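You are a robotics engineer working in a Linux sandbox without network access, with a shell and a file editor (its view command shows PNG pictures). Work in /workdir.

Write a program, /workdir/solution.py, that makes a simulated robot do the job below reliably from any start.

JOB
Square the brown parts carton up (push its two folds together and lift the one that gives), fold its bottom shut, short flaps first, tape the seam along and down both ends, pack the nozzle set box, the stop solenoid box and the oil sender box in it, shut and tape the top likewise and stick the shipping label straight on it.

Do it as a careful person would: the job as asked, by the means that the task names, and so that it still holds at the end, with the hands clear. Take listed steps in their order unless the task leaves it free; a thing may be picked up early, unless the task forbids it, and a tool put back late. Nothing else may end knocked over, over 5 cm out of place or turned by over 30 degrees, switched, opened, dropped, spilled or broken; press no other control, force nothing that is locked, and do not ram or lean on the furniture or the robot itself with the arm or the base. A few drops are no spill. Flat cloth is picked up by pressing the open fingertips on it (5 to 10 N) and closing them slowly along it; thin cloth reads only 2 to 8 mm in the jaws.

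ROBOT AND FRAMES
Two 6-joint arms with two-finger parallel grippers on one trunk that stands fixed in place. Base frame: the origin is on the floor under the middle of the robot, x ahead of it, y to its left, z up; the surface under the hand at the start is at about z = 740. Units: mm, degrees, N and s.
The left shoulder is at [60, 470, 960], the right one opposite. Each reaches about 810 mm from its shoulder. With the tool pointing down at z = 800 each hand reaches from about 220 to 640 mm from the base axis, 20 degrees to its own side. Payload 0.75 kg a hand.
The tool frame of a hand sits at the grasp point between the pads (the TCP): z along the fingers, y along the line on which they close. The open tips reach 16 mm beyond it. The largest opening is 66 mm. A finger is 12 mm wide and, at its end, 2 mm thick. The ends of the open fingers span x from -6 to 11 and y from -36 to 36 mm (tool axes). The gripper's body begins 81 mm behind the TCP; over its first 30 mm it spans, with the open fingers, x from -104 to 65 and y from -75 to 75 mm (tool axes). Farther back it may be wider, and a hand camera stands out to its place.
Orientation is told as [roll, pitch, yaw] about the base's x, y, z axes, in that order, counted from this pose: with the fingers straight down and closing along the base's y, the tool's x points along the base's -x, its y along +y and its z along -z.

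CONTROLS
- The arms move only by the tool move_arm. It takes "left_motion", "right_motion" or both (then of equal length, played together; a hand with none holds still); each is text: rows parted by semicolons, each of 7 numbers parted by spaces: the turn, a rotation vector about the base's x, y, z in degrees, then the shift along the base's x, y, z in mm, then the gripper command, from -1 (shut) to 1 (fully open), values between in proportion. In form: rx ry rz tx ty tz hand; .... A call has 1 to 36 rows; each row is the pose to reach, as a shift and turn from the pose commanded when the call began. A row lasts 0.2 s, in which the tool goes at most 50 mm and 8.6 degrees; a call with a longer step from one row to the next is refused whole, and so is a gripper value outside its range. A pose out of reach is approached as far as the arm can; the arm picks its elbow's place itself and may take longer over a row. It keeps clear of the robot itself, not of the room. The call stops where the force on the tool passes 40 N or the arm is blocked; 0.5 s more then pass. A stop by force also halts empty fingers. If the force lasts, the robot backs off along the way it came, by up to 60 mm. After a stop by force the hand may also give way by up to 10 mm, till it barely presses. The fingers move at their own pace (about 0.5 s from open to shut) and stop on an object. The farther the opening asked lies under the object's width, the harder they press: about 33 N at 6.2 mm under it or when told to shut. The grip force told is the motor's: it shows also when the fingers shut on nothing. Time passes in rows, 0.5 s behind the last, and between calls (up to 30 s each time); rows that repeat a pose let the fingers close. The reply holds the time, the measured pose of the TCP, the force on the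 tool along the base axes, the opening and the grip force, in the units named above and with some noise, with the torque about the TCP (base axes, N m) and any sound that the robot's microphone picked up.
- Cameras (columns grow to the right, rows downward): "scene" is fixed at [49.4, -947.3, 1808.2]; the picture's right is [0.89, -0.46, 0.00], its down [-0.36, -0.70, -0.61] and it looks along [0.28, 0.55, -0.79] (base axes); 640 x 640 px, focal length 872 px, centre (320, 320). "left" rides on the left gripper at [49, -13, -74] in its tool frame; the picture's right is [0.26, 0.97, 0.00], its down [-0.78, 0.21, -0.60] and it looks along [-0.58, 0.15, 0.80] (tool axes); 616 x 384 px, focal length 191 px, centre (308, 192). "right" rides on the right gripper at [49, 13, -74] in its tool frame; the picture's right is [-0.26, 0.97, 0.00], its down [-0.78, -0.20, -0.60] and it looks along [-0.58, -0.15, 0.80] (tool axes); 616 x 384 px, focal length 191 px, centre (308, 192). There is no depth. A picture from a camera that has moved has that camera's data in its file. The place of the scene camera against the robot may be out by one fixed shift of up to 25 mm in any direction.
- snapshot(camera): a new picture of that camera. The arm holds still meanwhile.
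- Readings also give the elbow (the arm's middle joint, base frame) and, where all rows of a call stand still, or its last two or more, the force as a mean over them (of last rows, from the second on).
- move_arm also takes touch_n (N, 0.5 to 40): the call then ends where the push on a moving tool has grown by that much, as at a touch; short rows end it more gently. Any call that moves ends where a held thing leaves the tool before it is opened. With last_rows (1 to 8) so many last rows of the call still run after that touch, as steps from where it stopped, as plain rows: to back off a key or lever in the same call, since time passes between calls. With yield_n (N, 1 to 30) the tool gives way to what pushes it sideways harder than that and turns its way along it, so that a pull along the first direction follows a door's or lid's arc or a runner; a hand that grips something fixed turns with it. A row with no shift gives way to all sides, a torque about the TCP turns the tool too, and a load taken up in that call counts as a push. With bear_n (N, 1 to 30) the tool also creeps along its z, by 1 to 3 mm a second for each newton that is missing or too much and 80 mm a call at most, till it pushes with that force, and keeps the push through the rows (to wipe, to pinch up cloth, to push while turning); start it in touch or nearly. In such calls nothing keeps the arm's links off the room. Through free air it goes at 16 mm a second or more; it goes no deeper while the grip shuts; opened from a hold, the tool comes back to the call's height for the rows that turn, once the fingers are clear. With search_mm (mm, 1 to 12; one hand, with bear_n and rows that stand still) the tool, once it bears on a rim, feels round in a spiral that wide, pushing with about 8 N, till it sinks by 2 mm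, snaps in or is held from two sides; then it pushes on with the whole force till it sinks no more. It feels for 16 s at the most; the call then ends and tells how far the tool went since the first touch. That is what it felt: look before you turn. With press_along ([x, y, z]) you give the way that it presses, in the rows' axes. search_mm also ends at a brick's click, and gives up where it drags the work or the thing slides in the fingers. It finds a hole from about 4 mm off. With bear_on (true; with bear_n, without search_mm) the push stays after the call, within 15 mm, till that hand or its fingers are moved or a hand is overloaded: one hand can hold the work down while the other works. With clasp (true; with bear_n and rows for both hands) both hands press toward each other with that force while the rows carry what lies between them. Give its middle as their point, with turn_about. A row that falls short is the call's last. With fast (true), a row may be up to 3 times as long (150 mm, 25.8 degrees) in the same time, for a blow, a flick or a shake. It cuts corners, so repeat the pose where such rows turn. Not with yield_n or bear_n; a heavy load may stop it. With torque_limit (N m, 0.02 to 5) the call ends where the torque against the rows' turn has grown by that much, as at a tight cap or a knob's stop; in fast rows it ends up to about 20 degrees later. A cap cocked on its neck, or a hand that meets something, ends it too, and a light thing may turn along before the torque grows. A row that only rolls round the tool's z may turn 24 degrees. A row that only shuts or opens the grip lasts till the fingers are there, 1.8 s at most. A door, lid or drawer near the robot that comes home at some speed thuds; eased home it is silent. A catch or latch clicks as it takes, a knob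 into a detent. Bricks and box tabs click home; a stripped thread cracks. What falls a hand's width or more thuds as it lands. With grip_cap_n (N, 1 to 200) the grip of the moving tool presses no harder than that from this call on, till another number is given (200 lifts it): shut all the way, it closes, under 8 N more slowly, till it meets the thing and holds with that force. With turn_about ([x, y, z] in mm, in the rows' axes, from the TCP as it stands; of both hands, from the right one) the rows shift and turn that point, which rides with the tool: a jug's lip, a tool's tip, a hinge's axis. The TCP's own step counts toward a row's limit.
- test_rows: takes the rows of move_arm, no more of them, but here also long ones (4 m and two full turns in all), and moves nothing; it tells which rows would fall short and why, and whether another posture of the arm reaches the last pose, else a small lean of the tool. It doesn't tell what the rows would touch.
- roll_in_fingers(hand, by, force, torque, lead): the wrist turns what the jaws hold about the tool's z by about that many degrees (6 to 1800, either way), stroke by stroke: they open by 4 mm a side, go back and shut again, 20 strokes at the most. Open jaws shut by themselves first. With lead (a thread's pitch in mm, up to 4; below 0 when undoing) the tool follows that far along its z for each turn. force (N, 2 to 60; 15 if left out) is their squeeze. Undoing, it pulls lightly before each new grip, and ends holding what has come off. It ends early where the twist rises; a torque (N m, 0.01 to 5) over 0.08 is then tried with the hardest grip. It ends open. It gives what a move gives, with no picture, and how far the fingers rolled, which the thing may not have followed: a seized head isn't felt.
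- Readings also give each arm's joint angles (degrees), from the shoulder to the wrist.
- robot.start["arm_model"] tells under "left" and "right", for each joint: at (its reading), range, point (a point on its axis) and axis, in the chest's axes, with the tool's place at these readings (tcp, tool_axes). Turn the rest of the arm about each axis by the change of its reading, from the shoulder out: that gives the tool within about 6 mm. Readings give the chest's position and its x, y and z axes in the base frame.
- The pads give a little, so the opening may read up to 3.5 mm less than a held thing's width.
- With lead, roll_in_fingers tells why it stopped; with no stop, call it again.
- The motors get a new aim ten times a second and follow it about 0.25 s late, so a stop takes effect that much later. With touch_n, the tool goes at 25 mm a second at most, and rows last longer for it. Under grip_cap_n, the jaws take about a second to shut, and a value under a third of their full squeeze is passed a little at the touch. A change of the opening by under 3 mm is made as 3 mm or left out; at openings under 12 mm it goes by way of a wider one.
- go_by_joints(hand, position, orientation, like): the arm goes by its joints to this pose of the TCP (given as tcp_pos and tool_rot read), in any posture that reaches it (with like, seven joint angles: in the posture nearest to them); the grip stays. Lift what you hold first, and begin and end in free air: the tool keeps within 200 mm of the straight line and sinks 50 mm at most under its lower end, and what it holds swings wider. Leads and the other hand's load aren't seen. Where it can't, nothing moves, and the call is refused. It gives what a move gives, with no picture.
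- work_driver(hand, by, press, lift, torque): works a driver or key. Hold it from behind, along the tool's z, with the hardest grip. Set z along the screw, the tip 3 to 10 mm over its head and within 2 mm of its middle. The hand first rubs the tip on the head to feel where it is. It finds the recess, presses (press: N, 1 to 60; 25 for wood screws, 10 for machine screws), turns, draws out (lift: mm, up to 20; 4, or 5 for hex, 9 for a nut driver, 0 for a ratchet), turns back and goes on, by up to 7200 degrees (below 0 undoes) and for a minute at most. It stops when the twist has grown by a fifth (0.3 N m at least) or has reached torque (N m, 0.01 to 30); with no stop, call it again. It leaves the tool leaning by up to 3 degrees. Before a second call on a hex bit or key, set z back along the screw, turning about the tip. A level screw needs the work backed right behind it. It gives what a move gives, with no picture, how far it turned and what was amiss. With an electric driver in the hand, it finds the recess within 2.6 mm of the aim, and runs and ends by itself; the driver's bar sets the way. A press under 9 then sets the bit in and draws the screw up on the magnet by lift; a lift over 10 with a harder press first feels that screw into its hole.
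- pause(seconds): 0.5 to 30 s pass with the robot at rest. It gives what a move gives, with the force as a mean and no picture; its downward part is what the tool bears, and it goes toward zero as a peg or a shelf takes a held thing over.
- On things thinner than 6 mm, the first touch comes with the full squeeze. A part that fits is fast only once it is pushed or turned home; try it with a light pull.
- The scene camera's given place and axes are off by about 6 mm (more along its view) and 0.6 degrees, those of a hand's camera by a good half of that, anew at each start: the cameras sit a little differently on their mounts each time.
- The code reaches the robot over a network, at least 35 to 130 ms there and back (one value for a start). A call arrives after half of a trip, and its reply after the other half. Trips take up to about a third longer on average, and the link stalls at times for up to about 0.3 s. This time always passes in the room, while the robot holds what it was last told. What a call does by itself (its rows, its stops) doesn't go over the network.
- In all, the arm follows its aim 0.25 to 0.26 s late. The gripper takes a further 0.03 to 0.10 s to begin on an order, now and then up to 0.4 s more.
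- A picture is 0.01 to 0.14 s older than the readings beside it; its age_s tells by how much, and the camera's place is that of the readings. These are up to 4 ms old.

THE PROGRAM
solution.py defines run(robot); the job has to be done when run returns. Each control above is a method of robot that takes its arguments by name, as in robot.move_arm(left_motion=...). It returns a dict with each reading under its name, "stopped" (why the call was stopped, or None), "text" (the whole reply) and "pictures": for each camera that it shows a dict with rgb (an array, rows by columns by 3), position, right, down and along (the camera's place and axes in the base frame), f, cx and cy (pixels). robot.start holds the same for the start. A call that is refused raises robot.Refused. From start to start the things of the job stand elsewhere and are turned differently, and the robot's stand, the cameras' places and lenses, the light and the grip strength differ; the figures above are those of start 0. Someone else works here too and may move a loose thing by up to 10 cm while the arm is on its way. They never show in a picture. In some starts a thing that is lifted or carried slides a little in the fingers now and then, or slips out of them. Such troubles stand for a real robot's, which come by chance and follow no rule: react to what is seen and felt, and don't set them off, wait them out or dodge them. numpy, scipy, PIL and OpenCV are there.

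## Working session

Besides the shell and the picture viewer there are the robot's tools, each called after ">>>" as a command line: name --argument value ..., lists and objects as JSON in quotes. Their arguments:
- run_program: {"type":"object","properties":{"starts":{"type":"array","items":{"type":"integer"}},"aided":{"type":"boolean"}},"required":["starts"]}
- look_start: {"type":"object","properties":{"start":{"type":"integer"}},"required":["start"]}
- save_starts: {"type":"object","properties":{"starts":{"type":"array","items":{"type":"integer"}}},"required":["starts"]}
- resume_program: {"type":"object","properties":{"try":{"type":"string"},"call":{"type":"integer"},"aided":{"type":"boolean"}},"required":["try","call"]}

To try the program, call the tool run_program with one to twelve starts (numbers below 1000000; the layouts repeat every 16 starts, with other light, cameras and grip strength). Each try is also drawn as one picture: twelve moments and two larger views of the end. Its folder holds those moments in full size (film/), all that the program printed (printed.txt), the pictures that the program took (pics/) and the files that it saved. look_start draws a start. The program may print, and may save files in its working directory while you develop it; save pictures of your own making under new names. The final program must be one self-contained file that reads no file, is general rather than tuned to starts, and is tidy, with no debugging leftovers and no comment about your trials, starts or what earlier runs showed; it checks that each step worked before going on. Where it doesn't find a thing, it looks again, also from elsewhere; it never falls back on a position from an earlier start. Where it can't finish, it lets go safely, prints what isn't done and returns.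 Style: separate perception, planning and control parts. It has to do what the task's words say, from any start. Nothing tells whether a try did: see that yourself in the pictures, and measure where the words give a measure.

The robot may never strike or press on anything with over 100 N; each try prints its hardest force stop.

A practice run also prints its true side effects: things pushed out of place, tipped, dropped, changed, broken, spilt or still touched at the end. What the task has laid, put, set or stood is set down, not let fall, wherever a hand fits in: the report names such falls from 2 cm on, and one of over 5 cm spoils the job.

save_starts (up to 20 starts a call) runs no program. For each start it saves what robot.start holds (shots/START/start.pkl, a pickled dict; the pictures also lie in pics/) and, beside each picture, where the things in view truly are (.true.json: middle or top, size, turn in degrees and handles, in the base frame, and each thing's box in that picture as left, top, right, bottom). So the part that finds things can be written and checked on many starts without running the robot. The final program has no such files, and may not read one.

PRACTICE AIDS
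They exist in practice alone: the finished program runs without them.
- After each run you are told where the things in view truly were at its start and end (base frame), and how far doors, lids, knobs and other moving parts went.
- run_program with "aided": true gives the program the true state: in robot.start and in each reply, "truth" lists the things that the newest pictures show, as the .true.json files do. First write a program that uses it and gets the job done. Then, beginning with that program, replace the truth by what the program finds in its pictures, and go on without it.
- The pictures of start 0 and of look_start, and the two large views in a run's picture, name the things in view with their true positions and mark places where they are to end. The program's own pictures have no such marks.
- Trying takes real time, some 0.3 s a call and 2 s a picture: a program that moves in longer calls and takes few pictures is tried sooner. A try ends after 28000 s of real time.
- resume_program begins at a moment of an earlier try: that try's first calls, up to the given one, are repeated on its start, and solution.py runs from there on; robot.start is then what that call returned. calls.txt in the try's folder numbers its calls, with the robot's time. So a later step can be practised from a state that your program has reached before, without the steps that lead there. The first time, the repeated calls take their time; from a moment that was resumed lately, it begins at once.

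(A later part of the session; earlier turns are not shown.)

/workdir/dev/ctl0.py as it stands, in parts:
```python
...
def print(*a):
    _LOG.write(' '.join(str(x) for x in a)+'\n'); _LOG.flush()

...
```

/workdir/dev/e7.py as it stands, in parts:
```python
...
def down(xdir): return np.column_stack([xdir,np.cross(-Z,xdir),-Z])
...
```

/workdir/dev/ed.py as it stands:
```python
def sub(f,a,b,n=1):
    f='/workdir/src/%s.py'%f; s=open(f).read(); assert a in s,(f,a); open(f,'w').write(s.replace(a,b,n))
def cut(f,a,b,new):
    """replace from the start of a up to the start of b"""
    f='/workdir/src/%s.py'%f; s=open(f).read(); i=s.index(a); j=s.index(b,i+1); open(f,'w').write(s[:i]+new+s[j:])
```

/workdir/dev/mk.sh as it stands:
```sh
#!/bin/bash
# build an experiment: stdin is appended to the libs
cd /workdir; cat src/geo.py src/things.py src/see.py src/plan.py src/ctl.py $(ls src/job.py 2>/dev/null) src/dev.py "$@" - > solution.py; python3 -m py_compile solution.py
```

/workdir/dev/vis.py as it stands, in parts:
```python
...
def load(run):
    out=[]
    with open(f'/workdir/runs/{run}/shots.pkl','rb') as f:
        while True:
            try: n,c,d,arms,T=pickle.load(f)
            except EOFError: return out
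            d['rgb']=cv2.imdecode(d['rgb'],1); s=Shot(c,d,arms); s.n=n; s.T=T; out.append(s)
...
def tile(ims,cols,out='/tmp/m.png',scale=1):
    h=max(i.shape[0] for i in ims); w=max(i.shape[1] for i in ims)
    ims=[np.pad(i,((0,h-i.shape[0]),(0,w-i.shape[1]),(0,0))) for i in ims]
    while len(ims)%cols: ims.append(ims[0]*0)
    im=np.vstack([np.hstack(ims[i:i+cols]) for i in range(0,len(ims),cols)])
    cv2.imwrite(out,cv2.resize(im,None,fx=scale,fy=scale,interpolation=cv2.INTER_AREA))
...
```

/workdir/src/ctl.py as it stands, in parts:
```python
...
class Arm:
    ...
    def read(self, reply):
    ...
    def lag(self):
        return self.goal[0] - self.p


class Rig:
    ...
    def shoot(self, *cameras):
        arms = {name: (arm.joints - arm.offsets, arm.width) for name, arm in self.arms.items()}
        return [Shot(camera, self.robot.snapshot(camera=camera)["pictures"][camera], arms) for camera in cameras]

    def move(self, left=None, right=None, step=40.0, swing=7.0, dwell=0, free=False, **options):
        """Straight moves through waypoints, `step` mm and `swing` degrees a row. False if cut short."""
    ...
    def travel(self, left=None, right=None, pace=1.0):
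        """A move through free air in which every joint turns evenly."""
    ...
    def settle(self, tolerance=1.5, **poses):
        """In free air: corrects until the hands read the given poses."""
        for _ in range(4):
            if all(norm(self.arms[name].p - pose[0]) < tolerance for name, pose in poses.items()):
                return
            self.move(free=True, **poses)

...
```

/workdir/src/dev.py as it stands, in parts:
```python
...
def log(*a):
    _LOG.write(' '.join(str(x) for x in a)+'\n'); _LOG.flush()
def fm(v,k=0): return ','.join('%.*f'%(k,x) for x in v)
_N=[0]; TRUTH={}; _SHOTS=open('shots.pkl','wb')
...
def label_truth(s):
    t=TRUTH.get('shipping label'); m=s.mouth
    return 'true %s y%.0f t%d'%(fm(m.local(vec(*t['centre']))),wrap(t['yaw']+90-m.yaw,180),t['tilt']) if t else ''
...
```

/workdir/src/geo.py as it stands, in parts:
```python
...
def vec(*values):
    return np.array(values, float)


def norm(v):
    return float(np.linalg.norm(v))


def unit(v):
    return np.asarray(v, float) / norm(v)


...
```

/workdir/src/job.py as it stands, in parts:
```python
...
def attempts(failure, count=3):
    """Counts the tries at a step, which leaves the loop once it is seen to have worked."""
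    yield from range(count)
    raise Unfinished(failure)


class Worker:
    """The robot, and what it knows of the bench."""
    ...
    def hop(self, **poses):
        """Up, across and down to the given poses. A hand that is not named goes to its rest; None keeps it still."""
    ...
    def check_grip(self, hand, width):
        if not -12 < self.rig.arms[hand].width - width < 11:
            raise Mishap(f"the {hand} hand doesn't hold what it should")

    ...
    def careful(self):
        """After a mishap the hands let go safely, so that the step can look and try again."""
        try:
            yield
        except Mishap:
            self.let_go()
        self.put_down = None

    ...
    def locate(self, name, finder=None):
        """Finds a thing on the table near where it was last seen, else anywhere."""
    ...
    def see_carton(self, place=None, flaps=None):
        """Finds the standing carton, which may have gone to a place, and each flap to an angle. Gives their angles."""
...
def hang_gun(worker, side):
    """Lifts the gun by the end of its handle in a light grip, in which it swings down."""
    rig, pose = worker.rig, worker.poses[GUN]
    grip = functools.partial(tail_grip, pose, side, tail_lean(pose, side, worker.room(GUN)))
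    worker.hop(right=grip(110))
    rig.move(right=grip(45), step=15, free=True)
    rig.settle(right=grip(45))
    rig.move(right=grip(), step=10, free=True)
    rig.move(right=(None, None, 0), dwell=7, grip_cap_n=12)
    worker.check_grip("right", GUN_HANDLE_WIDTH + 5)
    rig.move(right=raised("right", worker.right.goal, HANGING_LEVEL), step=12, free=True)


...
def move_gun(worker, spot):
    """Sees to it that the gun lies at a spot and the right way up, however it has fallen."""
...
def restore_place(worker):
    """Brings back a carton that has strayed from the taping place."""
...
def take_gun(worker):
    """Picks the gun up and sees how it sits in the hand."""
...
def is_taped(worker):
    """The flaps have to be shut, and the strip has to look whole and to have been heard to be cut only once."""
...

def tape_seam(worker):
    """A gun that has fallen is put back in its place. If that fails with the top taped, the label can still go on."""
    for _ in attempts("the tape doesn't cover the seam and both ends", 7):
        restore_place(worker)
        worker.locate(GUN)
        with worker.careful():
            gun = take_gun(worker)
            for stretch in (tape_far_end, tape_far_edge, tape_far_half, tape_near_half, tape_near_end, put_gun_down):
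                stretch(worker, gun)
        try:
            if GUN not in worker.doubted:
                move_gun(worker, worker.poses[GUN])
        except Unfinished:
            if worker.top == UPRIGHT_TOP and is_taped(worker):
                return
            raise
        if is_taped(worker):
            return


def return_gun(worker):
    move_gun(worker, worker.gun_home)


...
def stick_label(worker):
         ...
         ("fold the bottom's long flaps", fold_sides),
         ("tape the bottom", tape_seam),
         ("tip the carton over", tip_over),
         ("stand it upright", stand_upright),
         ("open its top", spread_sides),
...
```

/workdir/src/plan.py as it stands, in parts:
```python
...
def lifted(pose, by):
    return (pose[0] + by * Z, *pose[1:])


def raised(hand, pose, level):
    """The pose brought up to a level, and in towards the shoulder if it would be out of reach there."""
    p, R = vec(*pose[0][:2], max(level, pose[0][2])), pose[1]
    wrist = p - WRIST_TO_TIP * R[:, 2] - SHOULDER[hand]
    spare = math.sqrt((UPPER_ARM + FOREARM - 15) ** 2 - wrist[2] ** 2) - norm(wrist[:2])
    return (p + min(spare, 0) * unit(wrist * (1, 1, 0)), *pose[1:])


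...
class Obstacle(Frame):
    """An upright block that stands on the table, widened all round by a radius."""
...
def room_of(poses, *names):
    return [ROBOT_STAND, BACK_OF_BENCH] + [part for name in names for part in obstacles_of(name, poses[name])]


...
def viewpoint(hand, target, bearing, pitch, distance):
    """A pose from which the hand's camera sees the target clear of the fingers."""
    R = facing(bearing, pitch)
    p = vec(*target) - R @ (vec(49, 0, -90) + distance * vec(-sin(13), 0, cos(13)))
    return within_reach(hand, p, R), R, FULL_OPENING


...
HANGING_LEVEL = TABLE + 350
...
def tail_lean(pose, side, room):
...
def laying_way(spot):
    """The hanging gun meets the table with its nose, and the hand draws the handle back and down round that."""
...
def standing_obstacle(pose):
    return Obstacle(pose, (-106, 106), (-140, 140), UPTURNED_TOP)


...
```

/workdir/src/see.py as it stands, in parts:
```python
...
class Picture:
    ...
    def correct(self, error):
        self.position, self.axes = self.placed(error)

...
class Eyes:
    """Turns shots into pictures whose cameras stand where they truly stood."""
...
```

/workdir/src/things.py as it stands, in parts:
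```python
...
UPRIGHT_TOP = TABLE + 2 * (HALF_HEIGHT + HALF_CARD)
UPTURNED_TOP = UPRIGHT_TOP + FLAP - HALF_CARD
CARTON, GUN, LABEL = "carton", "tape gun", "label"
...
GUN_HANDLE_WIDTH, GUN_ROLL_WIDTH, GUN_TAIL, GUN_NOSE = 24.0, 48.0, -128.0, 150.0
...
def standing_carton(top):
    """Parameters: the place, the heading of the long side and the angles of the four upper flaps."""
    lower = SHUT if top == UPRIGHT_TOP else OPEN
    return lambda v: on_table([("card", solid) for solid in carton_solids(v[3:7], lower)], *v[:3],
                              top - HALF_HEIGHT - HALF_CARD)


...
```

>>> resume_program --try "185_start2010" --call 487 --aided true

```text
start 2010: the program ran to its end; ended at 1044 s after 137 calls; force stops 0; side effects: none; picture: runs/186_start2010/film.png
truly, at the start (base frame, mm): brown parts carton middle [415.0, -198.0, 742.0], turned -91.0 degrees; brown parts carton inside top [370.0, -197.0, 813.0], turned -91.0 degrees; stop solenoid box middle [366.0, 9.0, 762.0], turned 155.0 degrees; oil sender box middle [564.0, -2.0, 760.0], turned 101.0 degrees; shipping label middle [488.0, 113.0, 815.0], turned -56.0 degrees; brown parts carton back wall middle [412.0, -338.0, 751.0], turned to 178.0 degrees (shut 90.0, open 0.0); brown parts carton back top flap middle [498.0, -339.0, 751.0], turned to 0.0 degrees (shut 90.0, open 0.0); brown parts carton back bottom flap middle [326.0, -336.0, 751.0], turned to 0.0 degrees (shut 90.0, open 0.0); brown parts carton left wall middle [415.0, -168.0, 748.0], turned to 2.0 degrees (shut 90.0, open 0.0); brown parts carton front top flap middle [501.0, -199.0, 742.0], turned to 0.0 degrees (shut 90.0, open 0.0); brown parts carton left top flap middle [498.0, -169.0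, 748.0], turned to 0.0 degrees (shut 90.0, open 0.0); brown parts carton front bottom flap middle [328.0, -196.0, 742.0], turned to 0.0 degrees (shut 90.0, open 0.0); brown parts carton left bottom flap middle [333.0, -166.0, 748.0], turned to 0.0 degrees (shut 90.0, open 0.0); blue tape gun middle [429.0, -536.0, 769.0], turned -2.0 degrees; leaflet middle [762.0, -343.0, 873.0], turned -93.0 degrees
truly, at the end (base frame, mm): brown parts carton middle [379.0, 3.0, 792.0], turned -23.0 degrees; shipping label middle [488.0, 113.0, 815.0], turned -56.0 degrees; label feeder middle [516.0, 132.0, 777.0], turned -56.0 degrees; brown parts carton front top flap middle [365.0, -29.0, 843.0], turned to 90.3 degrees (shut 90.0, open 0.0); blue tape gun middle [505.0, -221.0, 810.0], turned -32.0 degrees; brown parts carton left top flap middle [294.0, -37.0, 839.0], turned to 90.0 degrees (shut 90.0, open 0.0); brown parts carton left wall middle [260.0, -24.0, 792.0], turned to 87.5 degrees (shut 90.0, open 0.0); brown parts carton back top flap middle [343.0, -98.0, 843.0], turned to 90.1 degrees (shut 90.0, open 0.0); brown parts carton back wall middle [329.0, -131.0, 792.0], turned to 92.5 degrees (shut 90.0, open 0.0)
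truly, parts that move: brown parts carton back wall turns from 90 (shut) to 0 (open) degrees: 178 at the start, 45 to 178 on the way, 92.5 at the end; brown parts carton back top flap turns from 90 (shut) to 0 (open) degrees: 0 at the start, -118.2 to 90.3 on the way, 90.1 at the end; brown parts carton back bottom flap turns from 90 (shut) to 0 (open) degrees: 0 at the start, 0 to 90.5 on the way, 90 at the end; brown parts carton left wall turns from 90 (shut) to 0 (open) degrees: 2 at the start, 2 to 135 on the way, 87.5 at the end; brown parts carton front top flap turns from 90 (shut) to 0 (open) degrees: 0 at the start, -111.6 to 90.7 on the way, 90.3 at the end; brown parts carton left top flap turns from 90 (shut) to 0 (open) degrees: 0 at the start, 0 to 132.9 on the way, 90 at the end; brown parts carton front bottom flap turns from 90 (shut) to 0 (open) degrees: 0 at the start, 0 to 90.5 on the way, 90 at the end; brown parts carton left bottom flap turns from 90 (shut) to 0 (open) degrees: 0 at the start, 0 to 172 on the way, 89.7 at the end
```

```bash
cd /workdir && cut -c1-200 runs/186_start2010/log.txt
```

```text
#487 begin |l p299,328,1123 e-0,-0,-0 F-3,2,-4 w66 |r p343,-555,1002 e-0,-0,-0 F2,0,-2 w16
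-29,-31,134,22,50,-40
#520 locate tape 555,-249,348,-1,0 err -8,-4,-1
  STOP#526 stopped in row 10 (right hand): the held thing left the tool; the comm []
  MISHAP#529 the right hand doesn't hold what it should < lay_hanging_gun:2101 check_grip:1864
#536 locate tape 529,-249,339,-1,0 err -8,-1,-1
  IKWARN#545 right [  27.   33.   36.   30.  126. -115.] 15
  STOP#546 stopped in row 16 (right hand): the held thing left the tool; the comm []
  IKWARN#546 right [  27.   33.   36.   30.  126. -115.] 15
  STOP#547 None ['right hand out of reach, approached as far as the arm can: row 13 (row 13: joint 5 at its end (1 is at the shoulder); short by 7.0 mm and 0.0 degrees)']
  MISHAP#549 the right hand doesn't hold what it should < lay_hanging_gun:2101 check_grip:1864
Traceback (most recent call last):
  File "solution.py", line 2918, in run
    move_gun(w,w.poses[GUN]); log('taped',is_taped(w)); stick_label(w); log(label_truth(w)); return_gun(w); w.hop()
    ~~~~~~~~^^^^^^^^^^^^^^^^
  File "solution.py", line 2125, in move_gun
    side, on_edge = worker.locate(GUN, find_gun_any_way)[3:]
                    ~~~~~~~~~~~~~^^^^^^^^^^^^^^^^^^^^^^^
  File "solution.py", line 2787, in g
    r=f(*a,**k)
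  File "solution.py", line 1929, in locate
    for variant in attempts(f"the {name} is nowhere to be seen"):
                   ~~~~~~~~^^^^^^^^^^^^^^^^^^^^^^^^^^^^^^^^^^^^^
  File "solution.py", line 1806, in attempts
    raise Unfinished(failure)
sol.Unfinished: the tape gun is nowhere to be seen
```

View /workdir/runs/186_start2010/film.png

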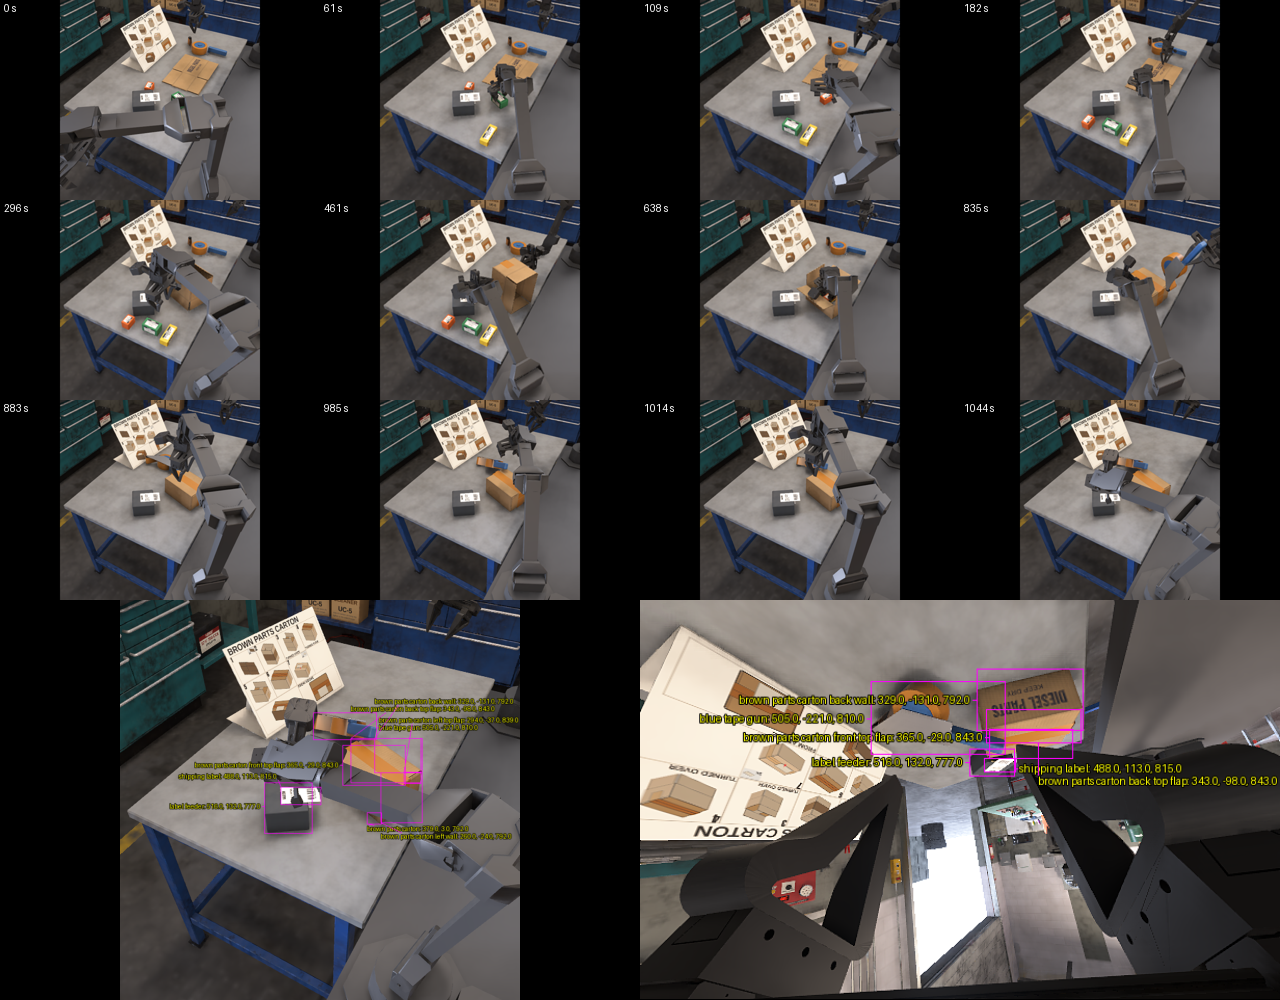

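```bash
cd /workdir && grep -n "^class Obstacle" -B3 -A62 src/plan.py; grep -n "^def standing_carton" -A22 src/things.py; grep -n "UPRIGHT_TOP\b.*=\|UPTURNED_TOP.*=\|HANGING_LEVEL.*=\|^TIP\|^FLAP\|HALF_LENGTH.*=" src/*.py | head; grep -n "^def gun_grip" -A8 src/plan.py; python - <<'EOF'
exec(open('/workdir/dev/vis.py').read())
e,poses=pickle.load(open('/workdir/dev/w2010.pkl','rb'))
st=vec(356,-69,-20,90,90,45,45)
for g in (vec(555,-249,348),vec(529,-249,339)):
    room=room_of(poses,LABEL)+[standing_obstacle(st)]
    print(tail_lean(g,-1,room), tail_lean(g,-1,room_of(poses,LABEL)+[Obstacle(st,(-106,106),(-76,76),UPRIGHT_TOP+35)]),tail_lean(g,-1,room_of(poses,LABEL)+[Obstacle(st,(-106,106),(-76,76),UPRIGHT_TOP)]),tail_lean(g,-1,[]))
EOF
```

```text
48-    return placed(np.vstack([HAND_POINTS, finger, finger * (1, -1, 1)]), *pose[:2])
49-
50-
51:class Obstacle(Frame):
52-    """An upright block that stands on the table, widened all round by a radius."""
53-
54-    def __init__(self, pose, xs, ys, top, radius=0.0):
55-        super().__init__((*pose[:2], 0), pose[2])
56-        self.low, self.high, self.top, self.radius = vec(xs[0], ys[0]), vec(xs[1], ys[1]), top, radius
57-
58-    def distance(self, points):
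59-        local = self.local(points)
60-        aside = np.maximum(self.low - local[:, :2], local[:, :2] - self.high)
61-        aside = np.hypot(*aside.clip(0).T) + aside.max(axis=1).clip(None, 0) - self.radius
62-        above = local[:, 2] - self.top
63-        return float((np.hypot(aside.clip(0), above.clip(0)) + np.maximum(aside, above).clip(None, 0)).min())
64-
65-
66-ROBOT_STAND = Obstacle((0, 0, 0), (-300, 180), (-900, 900), 820)
67-BACK_OF_BENCH = Obstacle((0, 0, 0), (690, 1500), (-900, 900), 1100)
68-
69-
70-def obstacles_of(name, pose):
71-    if name in BOXES:
72-        _, length, width, height = BOXES[name]
73-        return [Obstacle(pose, (-length / 2, length / 2), (-width / 2, width / 2), TABLE + height)]
74-    if name == GUN:
75-        return [Obstacle(pose, (-153, -15), (-32, -3), 786), Obstacle(pose, (37, 37), (7, 7), 797, 55),
76-                Obstacle(pose, (70, 142), (-52, -30), 797, 14)]
77-    if name == LABEL:
78-        return [Obstacle(pose, (-27, 93), (-59, 59), 820), Obstacle(pose, (-51, 0), (-32, 32), 820)]
79-    return [Obstacle(pose, (-99, 241), (-122, 122), TABLE + 12)]
80-
81-
82-def room_of(poses, *names):
83-    return [ROBOT_STAND, BACK_OF_BENCH] + [part for name in names for part in obstacles_of(name, poses[name])]
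84-
85-
86-def crowding(points, room, margin=15.0):
87-    return sum(max(0.0, margin - obstacle.distance(points)) for obstacle in room)
88-
89-
90-def cheapest(options, *costs):
91-    """The option with the least sum of costs, and that sum. Later costs are reckoned only where they may matter."""
92-    best = None, np.inf
93-    for total, option in sorted(((costs[0](option), option) for option in options), key=lambda pair: pair[0]):
94-        for cost in costs[1:]:
95-            total += cost(option) if total < best[1] else 0
96-        if total < best[1]:
97-            best = option, total
98-    return best
99-
100-
101-def product(*ranges):
102-    return list(itertools.product(*ranges))
103-
104-
105-def on_bench(pose, z=TABLE):
106-    return Frame((*pose[:2], z), pose[2])
107-
108-
109-# ======================================================================================
110-# Planning: looking
111-# ======================================================================================
112-
113-def viewpoint(hand, target, bearing, pitch, distance):
172:def standing_carton(top):
173-    """Parameters: the place, the heading of the long side and the angles of the four upper flaps."""
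174-    lower = SHUT if top == UPRIGHT_TOP else OPEN
175-    return lambda v: on_table([("card", solid) for solid in carton_solids(v[3:7], lower)], *v[:3],
176-                              top - HALF_HEIGHT - HALF_CARD)
177-
178-
179-def tipped_carton(v):
180-    """On an end wall, with the shut bottom towards its x."""
181-    solids = [solid @ turn(Y, -90).T for solid in carton_solids(OPEN, SHUT)]
182-    return on_table([("card", solid) for solid in solids], *v, TABLE + HALF_LENGTH + HALF_CARD)
src/geo.py:113:TIP = 16.0
src/job.py:303:    rig.move(right=raised("right", worker.right.goal, HANGING_LEVEL), step=12, free=True)
src/job.py:308:    worker.rig.travel(right=raised("right", way[0], HANGING_LEVEL), pace=0.4)
src/plan.py:389:HANGING_LEVEL = TABLE + 350
src/things.py:8:HALF_LENGTH, HALF_WIDTH, HALF_HEIGHT, HALF_CARD, FLAP = 102.0, 71.75, 50.5, 1.75, 71.5
src/things.py:9:UPRIGHT_TOP = TABLE + 2 * (HALF_HEIGHT + HALF_CARD)
src/things.py:10:UPTURNED_TOP = UPRIGHT_TOP + FLAP - HALF_CARD
src/things.py:16:LABEL_LEVEL, LABEL_HALF_LENGTH, LABEL_HALF_WIDTH, LABEL_GRIP = 815.0, 50.0, 31.0, vec(-43, 11, 0)
403:def gun_grip(pose, back=0.0, lift=0.0, opening=50.0):
404-    R = facing(pose[2], 34)
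405-    return on_bench(pose, GUN_LEVEL + lift).place(GUN_GRIP) + (TIP - back) * R[:, 2], R, opening
406-
407-
408-def handy(pose):
409-    """The gun's pose, turned about its handle just enough that the wrist never straightens on the way down to it."""
410-    def turned(angle):
411-        about = Frame(on_bench(pose).place(GUN_GRIP), pose[2] + angle)
(-20, 30, 20) (0, 30, 0) (0, 20, 0) (0, -10, 0)
(0, 30, 0) (-20, 20, 0) (-20, 20, 0) (0, -10, 0)
```

```bash
cd /workdir && python - <<'EOF'
exec(open('/workdir/dev/ed.py').read())
print(open('/workdir/dev/ed.py').read())
EOF
grep -n "standing_obstacle" src/*.py; grep -n "^def facing" -A6 src/*.py; grep -n "^def raised" -A14 src/plan.py; python - <<'EOF'
exec(open('/workdir/dev/vis.py').read())
S=load('186_start2010')
for s in S:
    if 'blue tape gun' in s.T and s.camera=='scene': print(s.n,{k:v for k,v in s.T['blue tape gun'].items() if k in('centre','yaw','tilt','handles')})
EOF
sed -n '520,552p' runs/186_start2010/calls.txt | tr '\n' ';'
```

```text
def sub(f,a,b,n=1):
    f='/workdir/src/%s.py'%f; s=open(f).read(); assert a in s,(f,a); open(f,'w').write(s.replace(a,b,n))
def cut(f,a,b,new):
    """replace from the start of a up to the start of b"""
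    f='/workdir/src/%s.py'%f; s=open(f).read(); i=s.index(a); j=s.index(b,i+1); open(f,'w').write(s[:i]+new+s[j:])

src/job.py:44:        return room_of(self.poses, *others) + [standing_obstacle(standing)]
src/plan.py:580:def standing_obstacle(pose):
src/plan.py:11:def facing(bearing, pitch=0.0):
src/plan.py-12-    """The tool pointing down, pitched forward along a bearing."""
src/plan.py-13-    return turn(Z, bearing) @ turn(Y, -pitch) @ TOOL_DOWN
src/plan.py-14-
src/plan.py-15-
src/plan.py-16-def within_reach(hand, p, R, spare=25.0):
src/plan.py-17-    short = spare - reach_left(hand, p, R)
25:def raised(hand, pose, level):
26-    """The pose brought up to a level, and in towards the shoulder if it would be out of reach there."""
27-    p, R = vec(*pose[0][:2], max(level, pose[0][2])), pose[1]
28-    wrist = p - WRIST_TO_TIP * R[:, 2] - SHOULDER[hand]
29-    spare = math.sqrt((UPPER_ARM + FOREARM - 15) ** 2 - wrist[2] ** 2) - norm(wrist[:2])
30-    return (p + min(spare, 0) * unit(wrist * (1, 1, 0)), *pose[1:])
31-
32-
33-def lifting_step(hand, pose):
34-    """The farther out a load is, the more slowly the shoulder can raise it."""
35-    return float(np.interp(norm((pose[0] - SHOULDER[hand])[:2]), (570, 650), (25, 4)))
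36-
37-
38-def strain(hand, pose):
39-    """Zero for a pose that the arm takes with ease; grows towards and beyond its limits."""
491 {'centre': [563.0, -245.0, 767.0], 'yaw': -11.0, 'tilt': 176, 'handles': [[475.0, -210.0, 761.0]]}
495 {'centre': [563.0, -245.0, 767.0], 'yaw': -11.0, 'tilt': 176, 'handles': [[475.0, -210.0, 761.0]]}
499 {'centre': [563.0, -245.0, 767.0], 'yaw': -11.0, 'tilt': 176, 'handles': [[475.0, -210.0, 761.0]]}
517 {'centre': [563.0, -245.0, 767.0], 'yaw': -11.0, 'tilt': 176, 'handles': [[475.0, -210.0, 761.0]]}
536 {'centre': [537.0, -248.0, 767.0], 'yaw': -20.0, 'tilt': 176, 'handles': [[455.0, -200.0, 761.0]]}
556 {'centre': [505.0, -221.0, 810.0], 'yaw': -32.0, 'tilt': 146, 'handles': [[444.0, -164.0, 856.0]]}
560 {'centre': [505.0, -221.0, 810.0], 'yaw': -32.0, 'tilt': 146, 'handles': [[444.0, -164.0, 856.0]]}
564 {'centre': [505.0, -221.0, 810.0], 'yaw': -32.0, 'tilt': 146, 'handles': [[444.0, -164.0, 856.0]]}
568 {'centre': [505.0, -221.0, 810.0], 'yaw': -32.0, 'tilt': 146, 'handles': [[444.0, -164.0, 856.0]]}
581 {'centre': [505.0, -221.0, 810.0], 'yaw': -32.0, 'tilt': 146, 'handles': [[444.0, -164.0, 856.0]]}
588 {'centre': [505.0, -221.0, 810.0], 'yaw': -32.0, 'tilt': 146, 'handles': [[444.0, -164.0, 856.0]]}
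601 {'centre': [505.0, -221.0, 810.0], 'yaw': -32.0, 'tilt': 146, 'handles': [[444.0, -164.0, 856.0]]}
608 {'centre': [505.0, -221.0, 810.0], 'yaw': -32.0, 'tilt': 146, 'handles': [[444.0, -164.0, 856.0]]}
621 {'centre': [505.0, -221.0, 810.0], 'yaw': -32.0, 'tilt': 146, 'handles': [[444.0, -164.0, 856.0]]}
520 894.0 s snapshot;521 901.6 s move_arm;522 903.0 s move_arm;523 904.6 s move_arm;524 906.2 s move_arm;525 910.0 s move_arm;526 913.5 s move_arm;527 917.7 s move_arm;528 925.5 s move_arm;529 929.9 s move_arm;530 931.1 s move_arm;531 933.1 s move_arm;532 934.5 s move_arm;533 937.4 s move_arm;534 937.5 s snapshot;535 937.6 s snapshot;536 937.7 s snapshot;537 942.2 s move_arm;538 943.5 s move_arm;539 945.1 s move_arm;540 946.0 s move_arm;541 946.8 s move_arm;542 947.5 s move_arm;543 948.4 s move_arm;544 950.0 s move_arm;545 954.7 s move_arm;546 958.7 s move_arm;547 961.9 s move_arm;548 969.9 s move_arm;549 974.7 s move_arm;550 975.9 s move_arm;551 977.7 s move_arm;552 979.1 s move_arm;
```

```bash
cd /workdir && python - <<'EOF'
exec(open('/workdir/dev/ed.py').read())
cut('plan','def standing_obstacle(pose)','\n\n\n# ====','''def standing_obstacle(pose):
    return Obstacle(pose, (-106, 106), (-140, 140), UPTURNED_TOP)


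def carton_obstacle(pose, top):
    """The standing carton with its flaps as they are."""
    corners = np.vstack([solid for _, solid in standing_carton(top)(vec(0, 0, 0, *pose[3:]))])
    xs, ys, zs = zip(corners.min(axis=0), corners.max(axis=0))
    return Obstacle(pose, xs, ys, zs[1])''')
sub('job','''        return room_of(self.poses, *others) + [standing_obstacle(standing)]
''','''        carton = carton_obstacle(standing, self.top) if but == GUN else standing_obstacle(standing)
        return room_of(self.poses, *others) + [carton]
''')
EOF
cat > dev/r2010.py <<'EOF'
def setup(robot,flaps=(90,90,90,90)):
    w=Worker(robot); e,w.poses=pickle.load(open('/workdir/dev/w2010.pkl','rb')); _N[0]=487
    w.eyes=Eyes.__new__(Eyes); w.eyes.__dict__.update(e)
    for hand,arm in w.rig.arms.items(): arm.correct(w.eyes.offsets[hand])
    w.standing=vec(356,-69,-20,*flaps); w.gun_home=w.poses[GUN]; w.taping_place=w.packing_place=w.standing[:3]
    return w
def gstate(w,tag=''):
    w.rig.shoot('left','scene'); g=TRUTH.get('blue tape gun'); a=w.right
    c=vec(*g['centre']); h=vec(*g['handles'][0]); d=unit(h-c)
    log('#%d'%_N[0],tag,'p',fm(a.p),'lag',fm(a.lag()),'F',fm(a.force),'w%.1f'%a.width,'grip',w.rig.reply.get('right_finger_force'),'gun',fm(c),'tilt',g['tilt'],'handle-tcp',fm(h-a.p),'%.0f'%norm(h-a.p),'' if g['n']>_N[0]-2 else 'STALE')
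EOF
dev/mk.sh dev/r2010.py <<'EOF'
def run(robot):
    w=setup(robot,(90,90,45,45)); rig=w.rig
    try:
        w.poses[GUN]=vec(555,-249,348); side=-1
        pose=w.poses[GUN]=w.locate(GUN,find_gun_any_way)[:3]
        lean=tail_lean(pose, side, w.room(GUN)); log(lean)
        grip = functools.partial(tail_grip, pose, side, lean)
        w.hop(right=grip(110),left=raised('left',viewpoint('left',vec(480,-220,850),-60,40,450),w.clear_level))
        rig.move(right=grip(45), step=15, free=True)
        rig.settle(right=grip(45))
        rig.move(right=grip(), step=10, free=True); gstate(w,'at')
        rig.move(right=(None, None, 0), dwell=7, grip_cap_n=12); gstate(w,'shut')
        for i in range(9):
            rig.move(right=lifted(w.right.goal,36),step=12,free=True); gstate(w)
            if w.right.width<10: break
    except Exception: log(traceback.format_exc()[-900:])
EOF
```

```text
(no output)
```

>>> resume_program --try "185_start2010" --call 487 --aided true

```text
start 2010: the program ran to its end; ended at 898 s after 40 calls; force stops 0; side effects: pk gun is still touched; picture: runs/187_start2010/film.png
truly, at the start (base frame, mm): brown parts carton middle [415.0, -198.0, 742.0], turned -91.0 degrees; brown parts carton inside top [370.0, -197.0, 813.0], turned -91.0 degrees; stop solenoid box middle [366.0, 9.0, 762.0], turned 155.0 degrees; oil sender box middle [564.0, -2.0, 760.0], turned 101.0 degrees; shipping label middle [488.0, 113.0, 815.0], turned -56.0 degrees; brown parts carton back wall middle [412.0, -338.0, 751.0], turned to 178.0 degrees (shut 90.0, open 0.0); brown parts carton back top flap middle [498.0, -339.0, 751.0], turned to 0.0 degrees (shut 90.0, open 0.0); brown parts carton back bottom flap middle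 [326.0, -336.0, 751.0], turned to 0.0 degrees (shut 90.0, open 0.0); brown parts carton left wall middle [415.0, -168.0, 748.0], turned to 2.0 degrees (shut 90.0, open 0.0); brown parts carton front top flap middle [501.0, -199.0, 742.0], turned to 0.0 degrees (shut 90.0, open 0.0); brown parts carton left top flap middle [498.0, -169.0, 748.0], turned to 0.0 degrees (shut 90.0, open 0.0); brown parts carton front bottom flap middle [328.0, -196.0, 742.0], turned to 0.0 degrees (shut 90.0, open 0.0); brown parts carton left bottom flap middle [333.0, -166.0, 748.0], turned to 0.0 degrees (shut 90.0, open 0.0); blue tape gun middle [429.0, -536.0, 769.0], turned -2.0 degrees; leaflet middle [762.0, -343.0, 873.0], turned -93.0 degrees
truly, at the end (base frame, mm): brown parts carton middle [383.0, 2.0, 792.0], turned -20.0 degrees; shipping label middle [488.0, 113.0, 815.0], turned -56.0 degrees; blue tape gun middle [454.0, -201.0, 953.0], turned 38.0 degrees; brown parts carton front top flap middle [371.0, -31.0, 843.0], turned to 90.3 degrees (shut 90.0, open 0.0); brown parts carton right top flap middle [423.0, -90.0, 839.0], turned to 90.0 degrees (shut 90.0, open 0.0); brown parts carton left top flap middle [300.0, -42.0, 839.0], turned to 90.0 degrees (shut 90.0, open 0.0); brown parts carton back top flap middle [352.0, -101.0, 843.0], turned to 90.1 degrees (shut 90.0, open 0.0); brown parts carton right wall middle [457.0, -101.0, 792.0], turned to 87.5 degrees (shut 90.0, open 0.0); brown parts carton back wall middle [339.0, -135.0, 792.0], turned to 92.5 degrees (shut 90.0, open 0.0); brown parts carton left wall middle [266.0, -31.0, 792.0], turned to 87.5 degrees (shut 90.0, open 0.0); label feeder middle [516.0, 132.0, 777.0], turned -56.0 degrees
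truly, parts that move: brown parts carton back wall turns from 90 (shut) to 0 (open) degrees: 178 at the start, 92.5 to 178 on the way, 92.5 at the end; brown parts carton back top flap turns from 90 (shut) to 0 (open) degrees: 0 at the start, 0 to 90.1 on the way, 90.1 at the end; brown parts carton back bottom flap turns from 90 (shut) to 0 (open) degrees: 0 at the start, 0 to 0 on the way, 0 at the end; brown parts carton left wall turns from 90 (shut) to 0 (open) degrees: 2 at the start, 2 to 87.5 on the way, 87.5 at the end; brown parts carton front top flap turns from 90 (shut) to 0 (open) degrees: 0 at the start, 0 to 90.3 on the way, 90.3 at the end; brown parts carton left top flap turns from 90 (shut) to 0 (open) degrees: 0 at the start, 0 to 90 on the way, 90 at the end; brown parts carton front bottom flap turns from 90 (shut) to 0 (open) degrees: 0 at the start, 0 to 0 on the way, 0 at the end; brown parts carton left bottom flap turns from 90 (shut) to 0 (open) degrees: 0 at the start, 0 to 0 on the way, 0 at the end
```

```bash
cd /workdir && cut -c1-200 runs/187_start2010/log.txt; python - <<'EOF'
exec(open('/workdir/dev/vis.py').read())
S=[s for s in load('187_start2010')][3:]
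ims=[cv2.resize(s.data['rgb'][100:350,210:430,::-1],None,fx=1.1,fy=1.1) for s in S if s.camera=='scene']
tile(ims,5)
EOF
```

```text
#491 locate tape 555,-247,347,-1,0 err -8,-2,-2
(0, 30, 10)
#497 at p 433,-202,752 lag 0,0,0 F 1,0,2 w49.9 grip 0.0 gun 563,-245,767 tilt 176 handle-tcp 42,-8,9 44 
#500 shut p 431,-201,750 lag 1,-0,2 F 6,1,7 w24.0 grip 10.2 gun 562,-246,768 tilt 176 handle-tcp 45,-6,12 47 
#503  p 431,-204,787 lag 0,0,0 F 4,1,-5 w22.4 grip 10.0 gun 563,-243,779 tilt 171 handle-tcp 45,-4,5 45 
#506  p 435,-202,823 lag 0,0,0 F 2,0,-5 w21.8 grip 10.0 gun 562,-239,796 tilt 162 handle-tcp 42,-4,0 43 
#509  p 433,-203,858 lag 0,0,0 F 1,-0,-5 w22.1 grip 10.0 gun 555,-235,814 tilt 155 handle-tcp 41,-2,-4 41 
#512  p 435,-202,894 lag 0,0,0 F 0,-0,-6 w22.1 grip 9.7 gun 547,-230,833 tilt 146 handle-tcp 37,-2,-9 38 
#515  p 434,-202,931 lag 0,0,0 F 1,1,-5 w21.8 grip 10.9 gun 532,-224,852 tilt 136 handle-tcp 33,0,-14 36 
#518  p 434,-202,966 lag 0,0,0 F 1,1,-5 w21.8 grip 10.6 gun 512,-217,869 tilt 124 handle-tcp 26,1,-19 32 
#521  p 433,-203,1002 lag 0,0,0 F -1,-1,-7 w22.1 grip 11.6 gun 456,-201,884 tilt 98 handle-tcp 11,6,-24 27 
#524  p 434,-202,1037 lag 0,0,0 F -9,-3,-7 w21.8 grip 10.9 gun 455,-201,918 tilt 97 handle-tcp 10,6,-25 27 
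  IKWARN#524 right [  24.   39.   30.   33.  126. -128.] 8
#527  p 434,-201,1072 lag 0,0,0 F -8,-4,-8 w21.8 grip 11.0 gun 454,-201,953 tilt 97 handle-tcp 8,5,-25 27 
```

View /tmp/m.png

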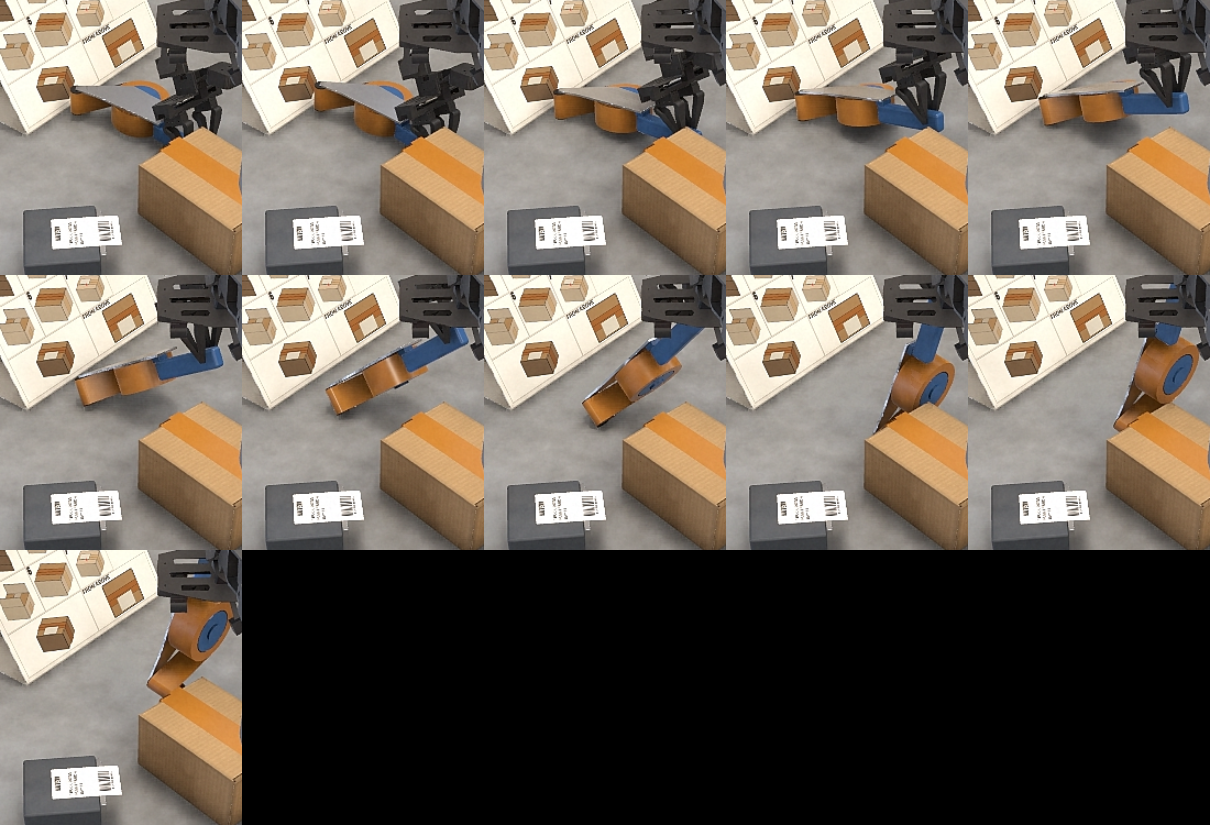

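```bash
cd /workdir && dev/mk.sh dev/r2010.py <<'EOF'
def run(robot):
    w=setup(robot,(90,90,45,45)); rig=w.rig
    try:
        w.poses[GUN]=vec(555,-249,348); side=-1
        pose=w.poses[GUN]=w.locate(GUN,find_gun_any_way)[:3]
        lean=(-20,30,20)
        grip = functools.partial(tail_grip, pose, side, lean)
        w.hop(right=grip(110),left=raised('left',viewpoint('left',vec(480,-220,850),-60,40,450),w.clear_level))
        rig.move(right=grip(45), step=15, free=True)
        rig.settle(right=grip(45))
        rig.move(right=grip(), step=10, free=True); gstate(w,'at')
        rig.move(right=(None, None, 0), dwell=5); gstate(w,'shut')
        for i in range(4):
            rig.move(right=lifted(w.right.goal,84),step=12,free=True); gstate(w)
            if w.right.width<10: return
        way=laying_way(w.gun_home)
        rig.travel(right=raised("right", way[0], HANGING_LEVEL), pace=0.4); gstate(w,'over')
        rig.move(right=(None, None, 0), dwell=7, grip_cap_n=12); gstate(w,'light')
        rig.move(right=way, step=10); gstate(w,'laid')
        rig.move(right=(None, None, 50), dwell=3, grip_cap_n=200)
        rig.move(right=(w.right.p + 130 * Z, None), step=15, free=True); gstate(w,'left')
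    except Exception: log(traceback.format_exc()[-900:])
EOF
```

```text
(no output)
```

>>> resume_program --try "185_start2010" --call 487 --aided true

```text
start 2010: the program ran to its end; ended at 925 s after 44 calls; force stops 0; side effects: none; picture: runs/188_start2010/film.png
truly, at the start (base frame, mm): brown parts carton middle [415.0, -198.0, 742.0], turned -91.0 degrees; brown parts carton inside top [370.0, -197.0, 813.0], turned -91.0 degrees; stop solenoid box middle [366.0, 9.0, 762.0], turned 155.0 degrees; oil sender box middle [564.0, -2.0, 760.0], turned 101.0 degrees; shipping label middle [488.0, 113.0, 815.0], turned -56.0 degrees; brown parts carton back wall middle [412.0, -338.0, 751.0], turned to 178.0 degrees (shut 90.0, open 0.0); brown parts carton back top flap middle [498.0, -339.0, 751.0], turned to 0.0 degrees (shut 90.0, open 0.0); brown parts carton back bottom flap middle [326.0, -336.0, 751.0], turned to 0.0 degrees (shut 90.0, open 0.0); brown parts carton left wall middle [415.0, -168.0, 748.0], turned to 2.0 degrees (shut 90.0, open 0.0); brown parts carton front top flap middle [501.0, -199.0, 742.0], turned to 0.0 degrees (shut 90.0, open 0.0); brown parts carton left top flap middle [498.0, -169.0, 748.0], turned to 0.0 degrees (shut 90.0, open 0.0); brown parts carton front bottom flap middle [328.0, -196.0, 742.0], turned to 0.0 degrees (shut 90.0, open 0.0); brown parts carton left bottom flap middle [333.0, -166.0, 748.0], turned to 0.0 degrees (shut 90.0, open 0.0); blue tape gun middle [429.0, -536.0, 769.0], turned -2.0 degrees; leaflet middle [762.0, -343.0, 873.0], turned -93.0 degrees
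truly, at the end (base frame, mm): brown parts carton middle [383.0, 2.0, 792.0], turned -20.0 degrees; shipping label middle [488.0, 113.0, 815.0], turned -56.0 degrees; blue tape gun middle [277.0, -573.0, 767.0], turned -151.0 degrees; brown parts carton front top flap middle [371.0, -31.0, 843.0], turned to 90.3 degrees (shut 90.0, open 0.0); brown parts carton left top flap middle [300.0, -42.0, 839.0], turned to 90.0 degrees (shut 90.0, open 0.0); brown parts carton back top flap middle [352.0, -101.0, 843.0], turned to 90.1 degrees (shut 90.0, open 0.0); brown parts carton right top flap middle [423.0, -90.0, 839.0], turned to 90.0 degrees (shut 90.0, open 0.0); brown parts carton left wall middle [266.0, -31.0, 792.0], turned to 87.5 degrees (shut 90.0, open 0.0); brown parts carton back wall middle [339.0, -135.0, 792.0], turned to 92.5 degrees (shut 90.0, open 0.0); brown parts carton right wall middle [457.0, -101.0, 792.0], turned to 87.5 degrees (shut 90.0, open 0.0); label feeder middle [516.0, 132.0, 777.0], turned -56.0 degrees
truly, parts that move: brown parts carton back wall turns from 90 (shut) to 0 (open) degrees: 178 at the start, 92.5 to 178 on the way, 92.5 at the end; brown parts carton back top flap turns from 90 (shut) to 0 (open) degrees: 0 at the start, 0 to 90.1 on the way, 90.1 at the end; brown parts carton back bottom flap turns from 90 (shut) to 0 (open) degrees: 0 at the start, 0 to 0 on the way, 0 at the end; brown parts carton left wall turns from 90 (shut) to 0 (open) degrees: 2 at the start, 2 to 87.5 on the way, 87.5 at the end; brown parts carton front top flap turns from 90 (shut) to 0 (open) degrees: 0 at the start, 0 to 90.3 on the way, 90.3 at the end; brown parts carton left top flap turns from 90 (shut) to 0 (open) degrees: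 0 at the start, 0 to 90 on the way, 90 at the end; brown parts carton front bottom flap turns from 90 (shut) to 0 (open) degrees: 0 at the start, 0 to 0 on the way, 0 at the end; brown parts carton left bottom flap turns from 90 (shut) to 0 (open) degrees: 0 at the start, 0 to 0 on the way, 0 at the end
```

```bash
cd /workdir && cut -c1-200 runs/188_start2010/log.txt
```

```text
#491 locate tape 555,-247,347,-1,0 err -8,-2,-2
#501 at p 432,-200,755 lag 0,0,0 F 1,0,2 w49.9 grip 0.0 gun 563,-245,767 tilt 176 handle-tcp 43,-10,6 45 
#504 shut p 432,-198,757 lag -0,-2,-2 F -2,-0,9 w25.0 grip 32.5 gun 540,-277,770 tilt 172 handle-tcp 38,-15,6 42 
#507  p 431,-202,836 lag 0,0,0 F 1,-1,-6 w21.8 grip 32.8 gun 536,-269,799 tilt 155 handle-tcp 35,-11,-4 37 
#510  p 432,-201,919 lag 0,0,0 F 0,1,-6 w21.8 grip 33.5 gun 519,-243,840 tilt 136 handle-tcp 28,-5,-15 32 
#513  p 432,-202,1002 lag 0,0,0 F 0,0,-7 w21.8 grip 33.2 gun 490,-216,897 tilt 116 handle-tcp 18,2,-20 27 
#516  p 433,-201,1088 lag 0,0,0 F -7,-3,-8 w21.8 grip 32.9 gun 488,-216,983 tilt 115 handle-tcp 16,1,-21 27 
#520 over p 585,-560,1083 lag 0,0,0 F 7,-2,-2 w21.8 grip 33.1 gun 564,-542,970 tilt 101 handle-tcp -3,2,-21 21 
#523 light p 584,-561,1083 lag 0,1,-0 F 5,-1,-4 w21.8 grip 13.5 gun 565,-542,970 tilt 101 handle-tcp -2,3,-20 20 
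#527 laid p 321,-561,772 lag -22,8,-23 F 13,-3,11 w30.1 grip 9.7 gun 265,-569,767 tilt 176 handle-tcp 36,16,-11 40 
#531 left p 323,-560,912 lag 0,0,0 F 1,1,-3 w50.2 grip 0.0 gun 277,-573,767 tilt 176 handle-tcp 44,18,-151 158 
```

```bash
cd /workdir && python - <<'EOF'
exec(open('/workdir/dev/ed.py').read())
sub('job','''"""Lifts the gun by the end of its handle in a light grip, in which it swings down."""''','''"""Lifts the gun by the end of its handle, and lightens the grip so that it hangs straight down."""''')
sub('job','''    rig.move(right=(None, None, 0), dwell=7, grip_cap_n=12)
    worker.check_grip("right", GUN_HANDLE_WIDTH + 5)
    rig.move(right=raised("right", worker.right.goal, HANGING_LEVEL), step=12, free=True)
''','''    rig.move(right=(None, None, 0), dwell=5)
    worker.check_grip("right", GUN_HANDLE_WIDTH + 5)
    rig.move(right=raised("right", worker.right.goal, HANGING_LEVEL), step=12, free=True)
    worker.check_grip("right", GUN_HANDLE_WIDTH)
    rig.move(right=(None, None, 0), dwell=7, grip_cap_n=12)
''')
cut('job','def tape_seam(worker)','def return_gun(worker)','''def tape_seam(worker):
    for _ in attempts("the tape doesn't cover the seam and both ends", 7):
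        restore_place(worker)
        worker.locate(GUN)
        with worker.careful():
            gun = take_gun(worker)
            for stretch in (tape_far_end, tape_far_edge, tape_far_half, tape_near_half, tape_near_end, put_gun_down):
                stretch(worker, gun)
        if GUN in worker.doubted:
            continue
        if is_taped(worker):
            return
        lay_gun_ready(worker)


def lay_gun_ready(worker):
    """Makes sure that the gun lies where it was taken from, and that the carton's place is still known."""
    move_gun(worker, worker.poses[GUN])
    worker.see_carton()


''')
sub('job','''         ("tape the bottom", tape_seam),
''','''         ("tape the bottom", tape_seam),
         ("lay the tape gun aside", lay_gun_ready),
''')
EOF
grep -n "def restore_place" -B2 -A22 src/job.py; grep -n "^def tip_over" -A32 src/job.py
dev/mk.sh dev/r2010.py <<'EOF'
def run(robot):
    w=setup(robot,(90,90,45,45))
    try:
        log('taped',is_taped(w)); stick_label(w); log(label_truth(w)); return_gun(w); w.hop()
    except Exception: log(traceback.format_exc()[-900:])
EOF
```

```text
530-
531-
532:def restore_place(worker):
533-    """Brings back a carton that has strayed from the taping place."""
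534-    if not near(worker.standing, worker.taping_place, 25, 9):
535-        with worker.careful():
536-            hold_at_place(worker)
537-            worker.both(side_folder, worker.mouth, (-25, -10, 35), (-25, 92, 35), step=20, free=True)
538-        worker.see_carton()
539-
540-
541-# ======================================================================================
542-# The job: folding the flaps
543-# ======================================================================================
544-
545-def fold_ends(worker):
546-    """Pushes both short flaps in and creases them against their walls; by those, draws the carton to its place."""
547-    gap = 29 if worker.top == UPRIGHT_TOP else 0
548-    pinch = 3 + 0.9 * gap, -30, gap
549-    for attempt in attempts("the short flaps don't stay folded", 4):
550-        mouth, goal = worker.mouth, on_bench(worker.taping_place, worker.top)
551-        with worker.careful():
552-            worker.hop(**{hand: end_folder(mouth, hand, -16, 88, 6) for hand in HANDS})
553-            worker.both(end_folder, mouth, (-16, 45, 6), step=15, free=True)
554-            worker.both(end_folder, mouth, (10, 40, 60), (28, 30, 60), (38, 10, 60), (38, -28, 60), step=8)
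477:def tip_over(worker):
478-    """Clasps the carton by its sides and turns it on to an end, with its open top towards the robot."""
479-    for _ in attempts("the carton doesn't tip over"):
480-        bench = on_bench(worker.standing)
481-        both = functools.partial(worker.both, clasper, bench)
482-        with worker.careful():
483-            worker.hop(**{hand: clasper(bench, hand, -58, 230, 105, 0) for hand in HANDS})
484-            both((-58, 140, 92, 0), free=True)
485-            worker.rig.settle(**{hand: clasper(bench, hand, -58, 140, 86, 0) for hand in HANDS})
486-            both((-58, 140, 69, 0), step=4)
487-            worker.put_down = functools.partial(worker.lower, *HANDS)
488-            both((-58, 165, 69, 0), step=10)
489-            both(*((-58 + 73 * k, 165 + 60 * sin(180 * k) + 18 * k, 69, 90 * k) for k in np.linspace(0, 1, 13)[1:]), swing=8)
490-            both((15, 157, 69, 90), step=4)
491-            worker.put_down = None
492-            both((15, 160, 92, 90), step=8, free=True)
493-            both((15, 300, 120, 90), free=True)
494-        if see_tipped(worker, vec(*bench.at(-3, 0)[:2], bench.yaw)):
495-            return
496-        worker.see_carton()
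497-
498-
499-def stand_upright(worker):
500-    """Takes the tipped carton by its upper wall and stands it on its bottom."""
501-    move, goal = worker.rig.move, worker.packing_place
502-    for _ in attempts("the carton doesn't stand on its bottom"):
503-        bench = on_bench(worker.tipped)
504-        with worker.careful():
505-            worker.hop(right=end_grip(bench, -40, 55, 30, 50))
506-            move(right=end_grip(bench, -22, 0, 10, 50), free=True)
507-            move(right=[end_grip(bench, 20, 0, 5, 50), end_grip(bench, 70, 0, 0, 50)], step=15, free=True)
508-            worker.rig.settle(right=end_grip(bench, 82, 0, 0, 50))
509-            move(right=(None, None, 0), dwell=4)
```

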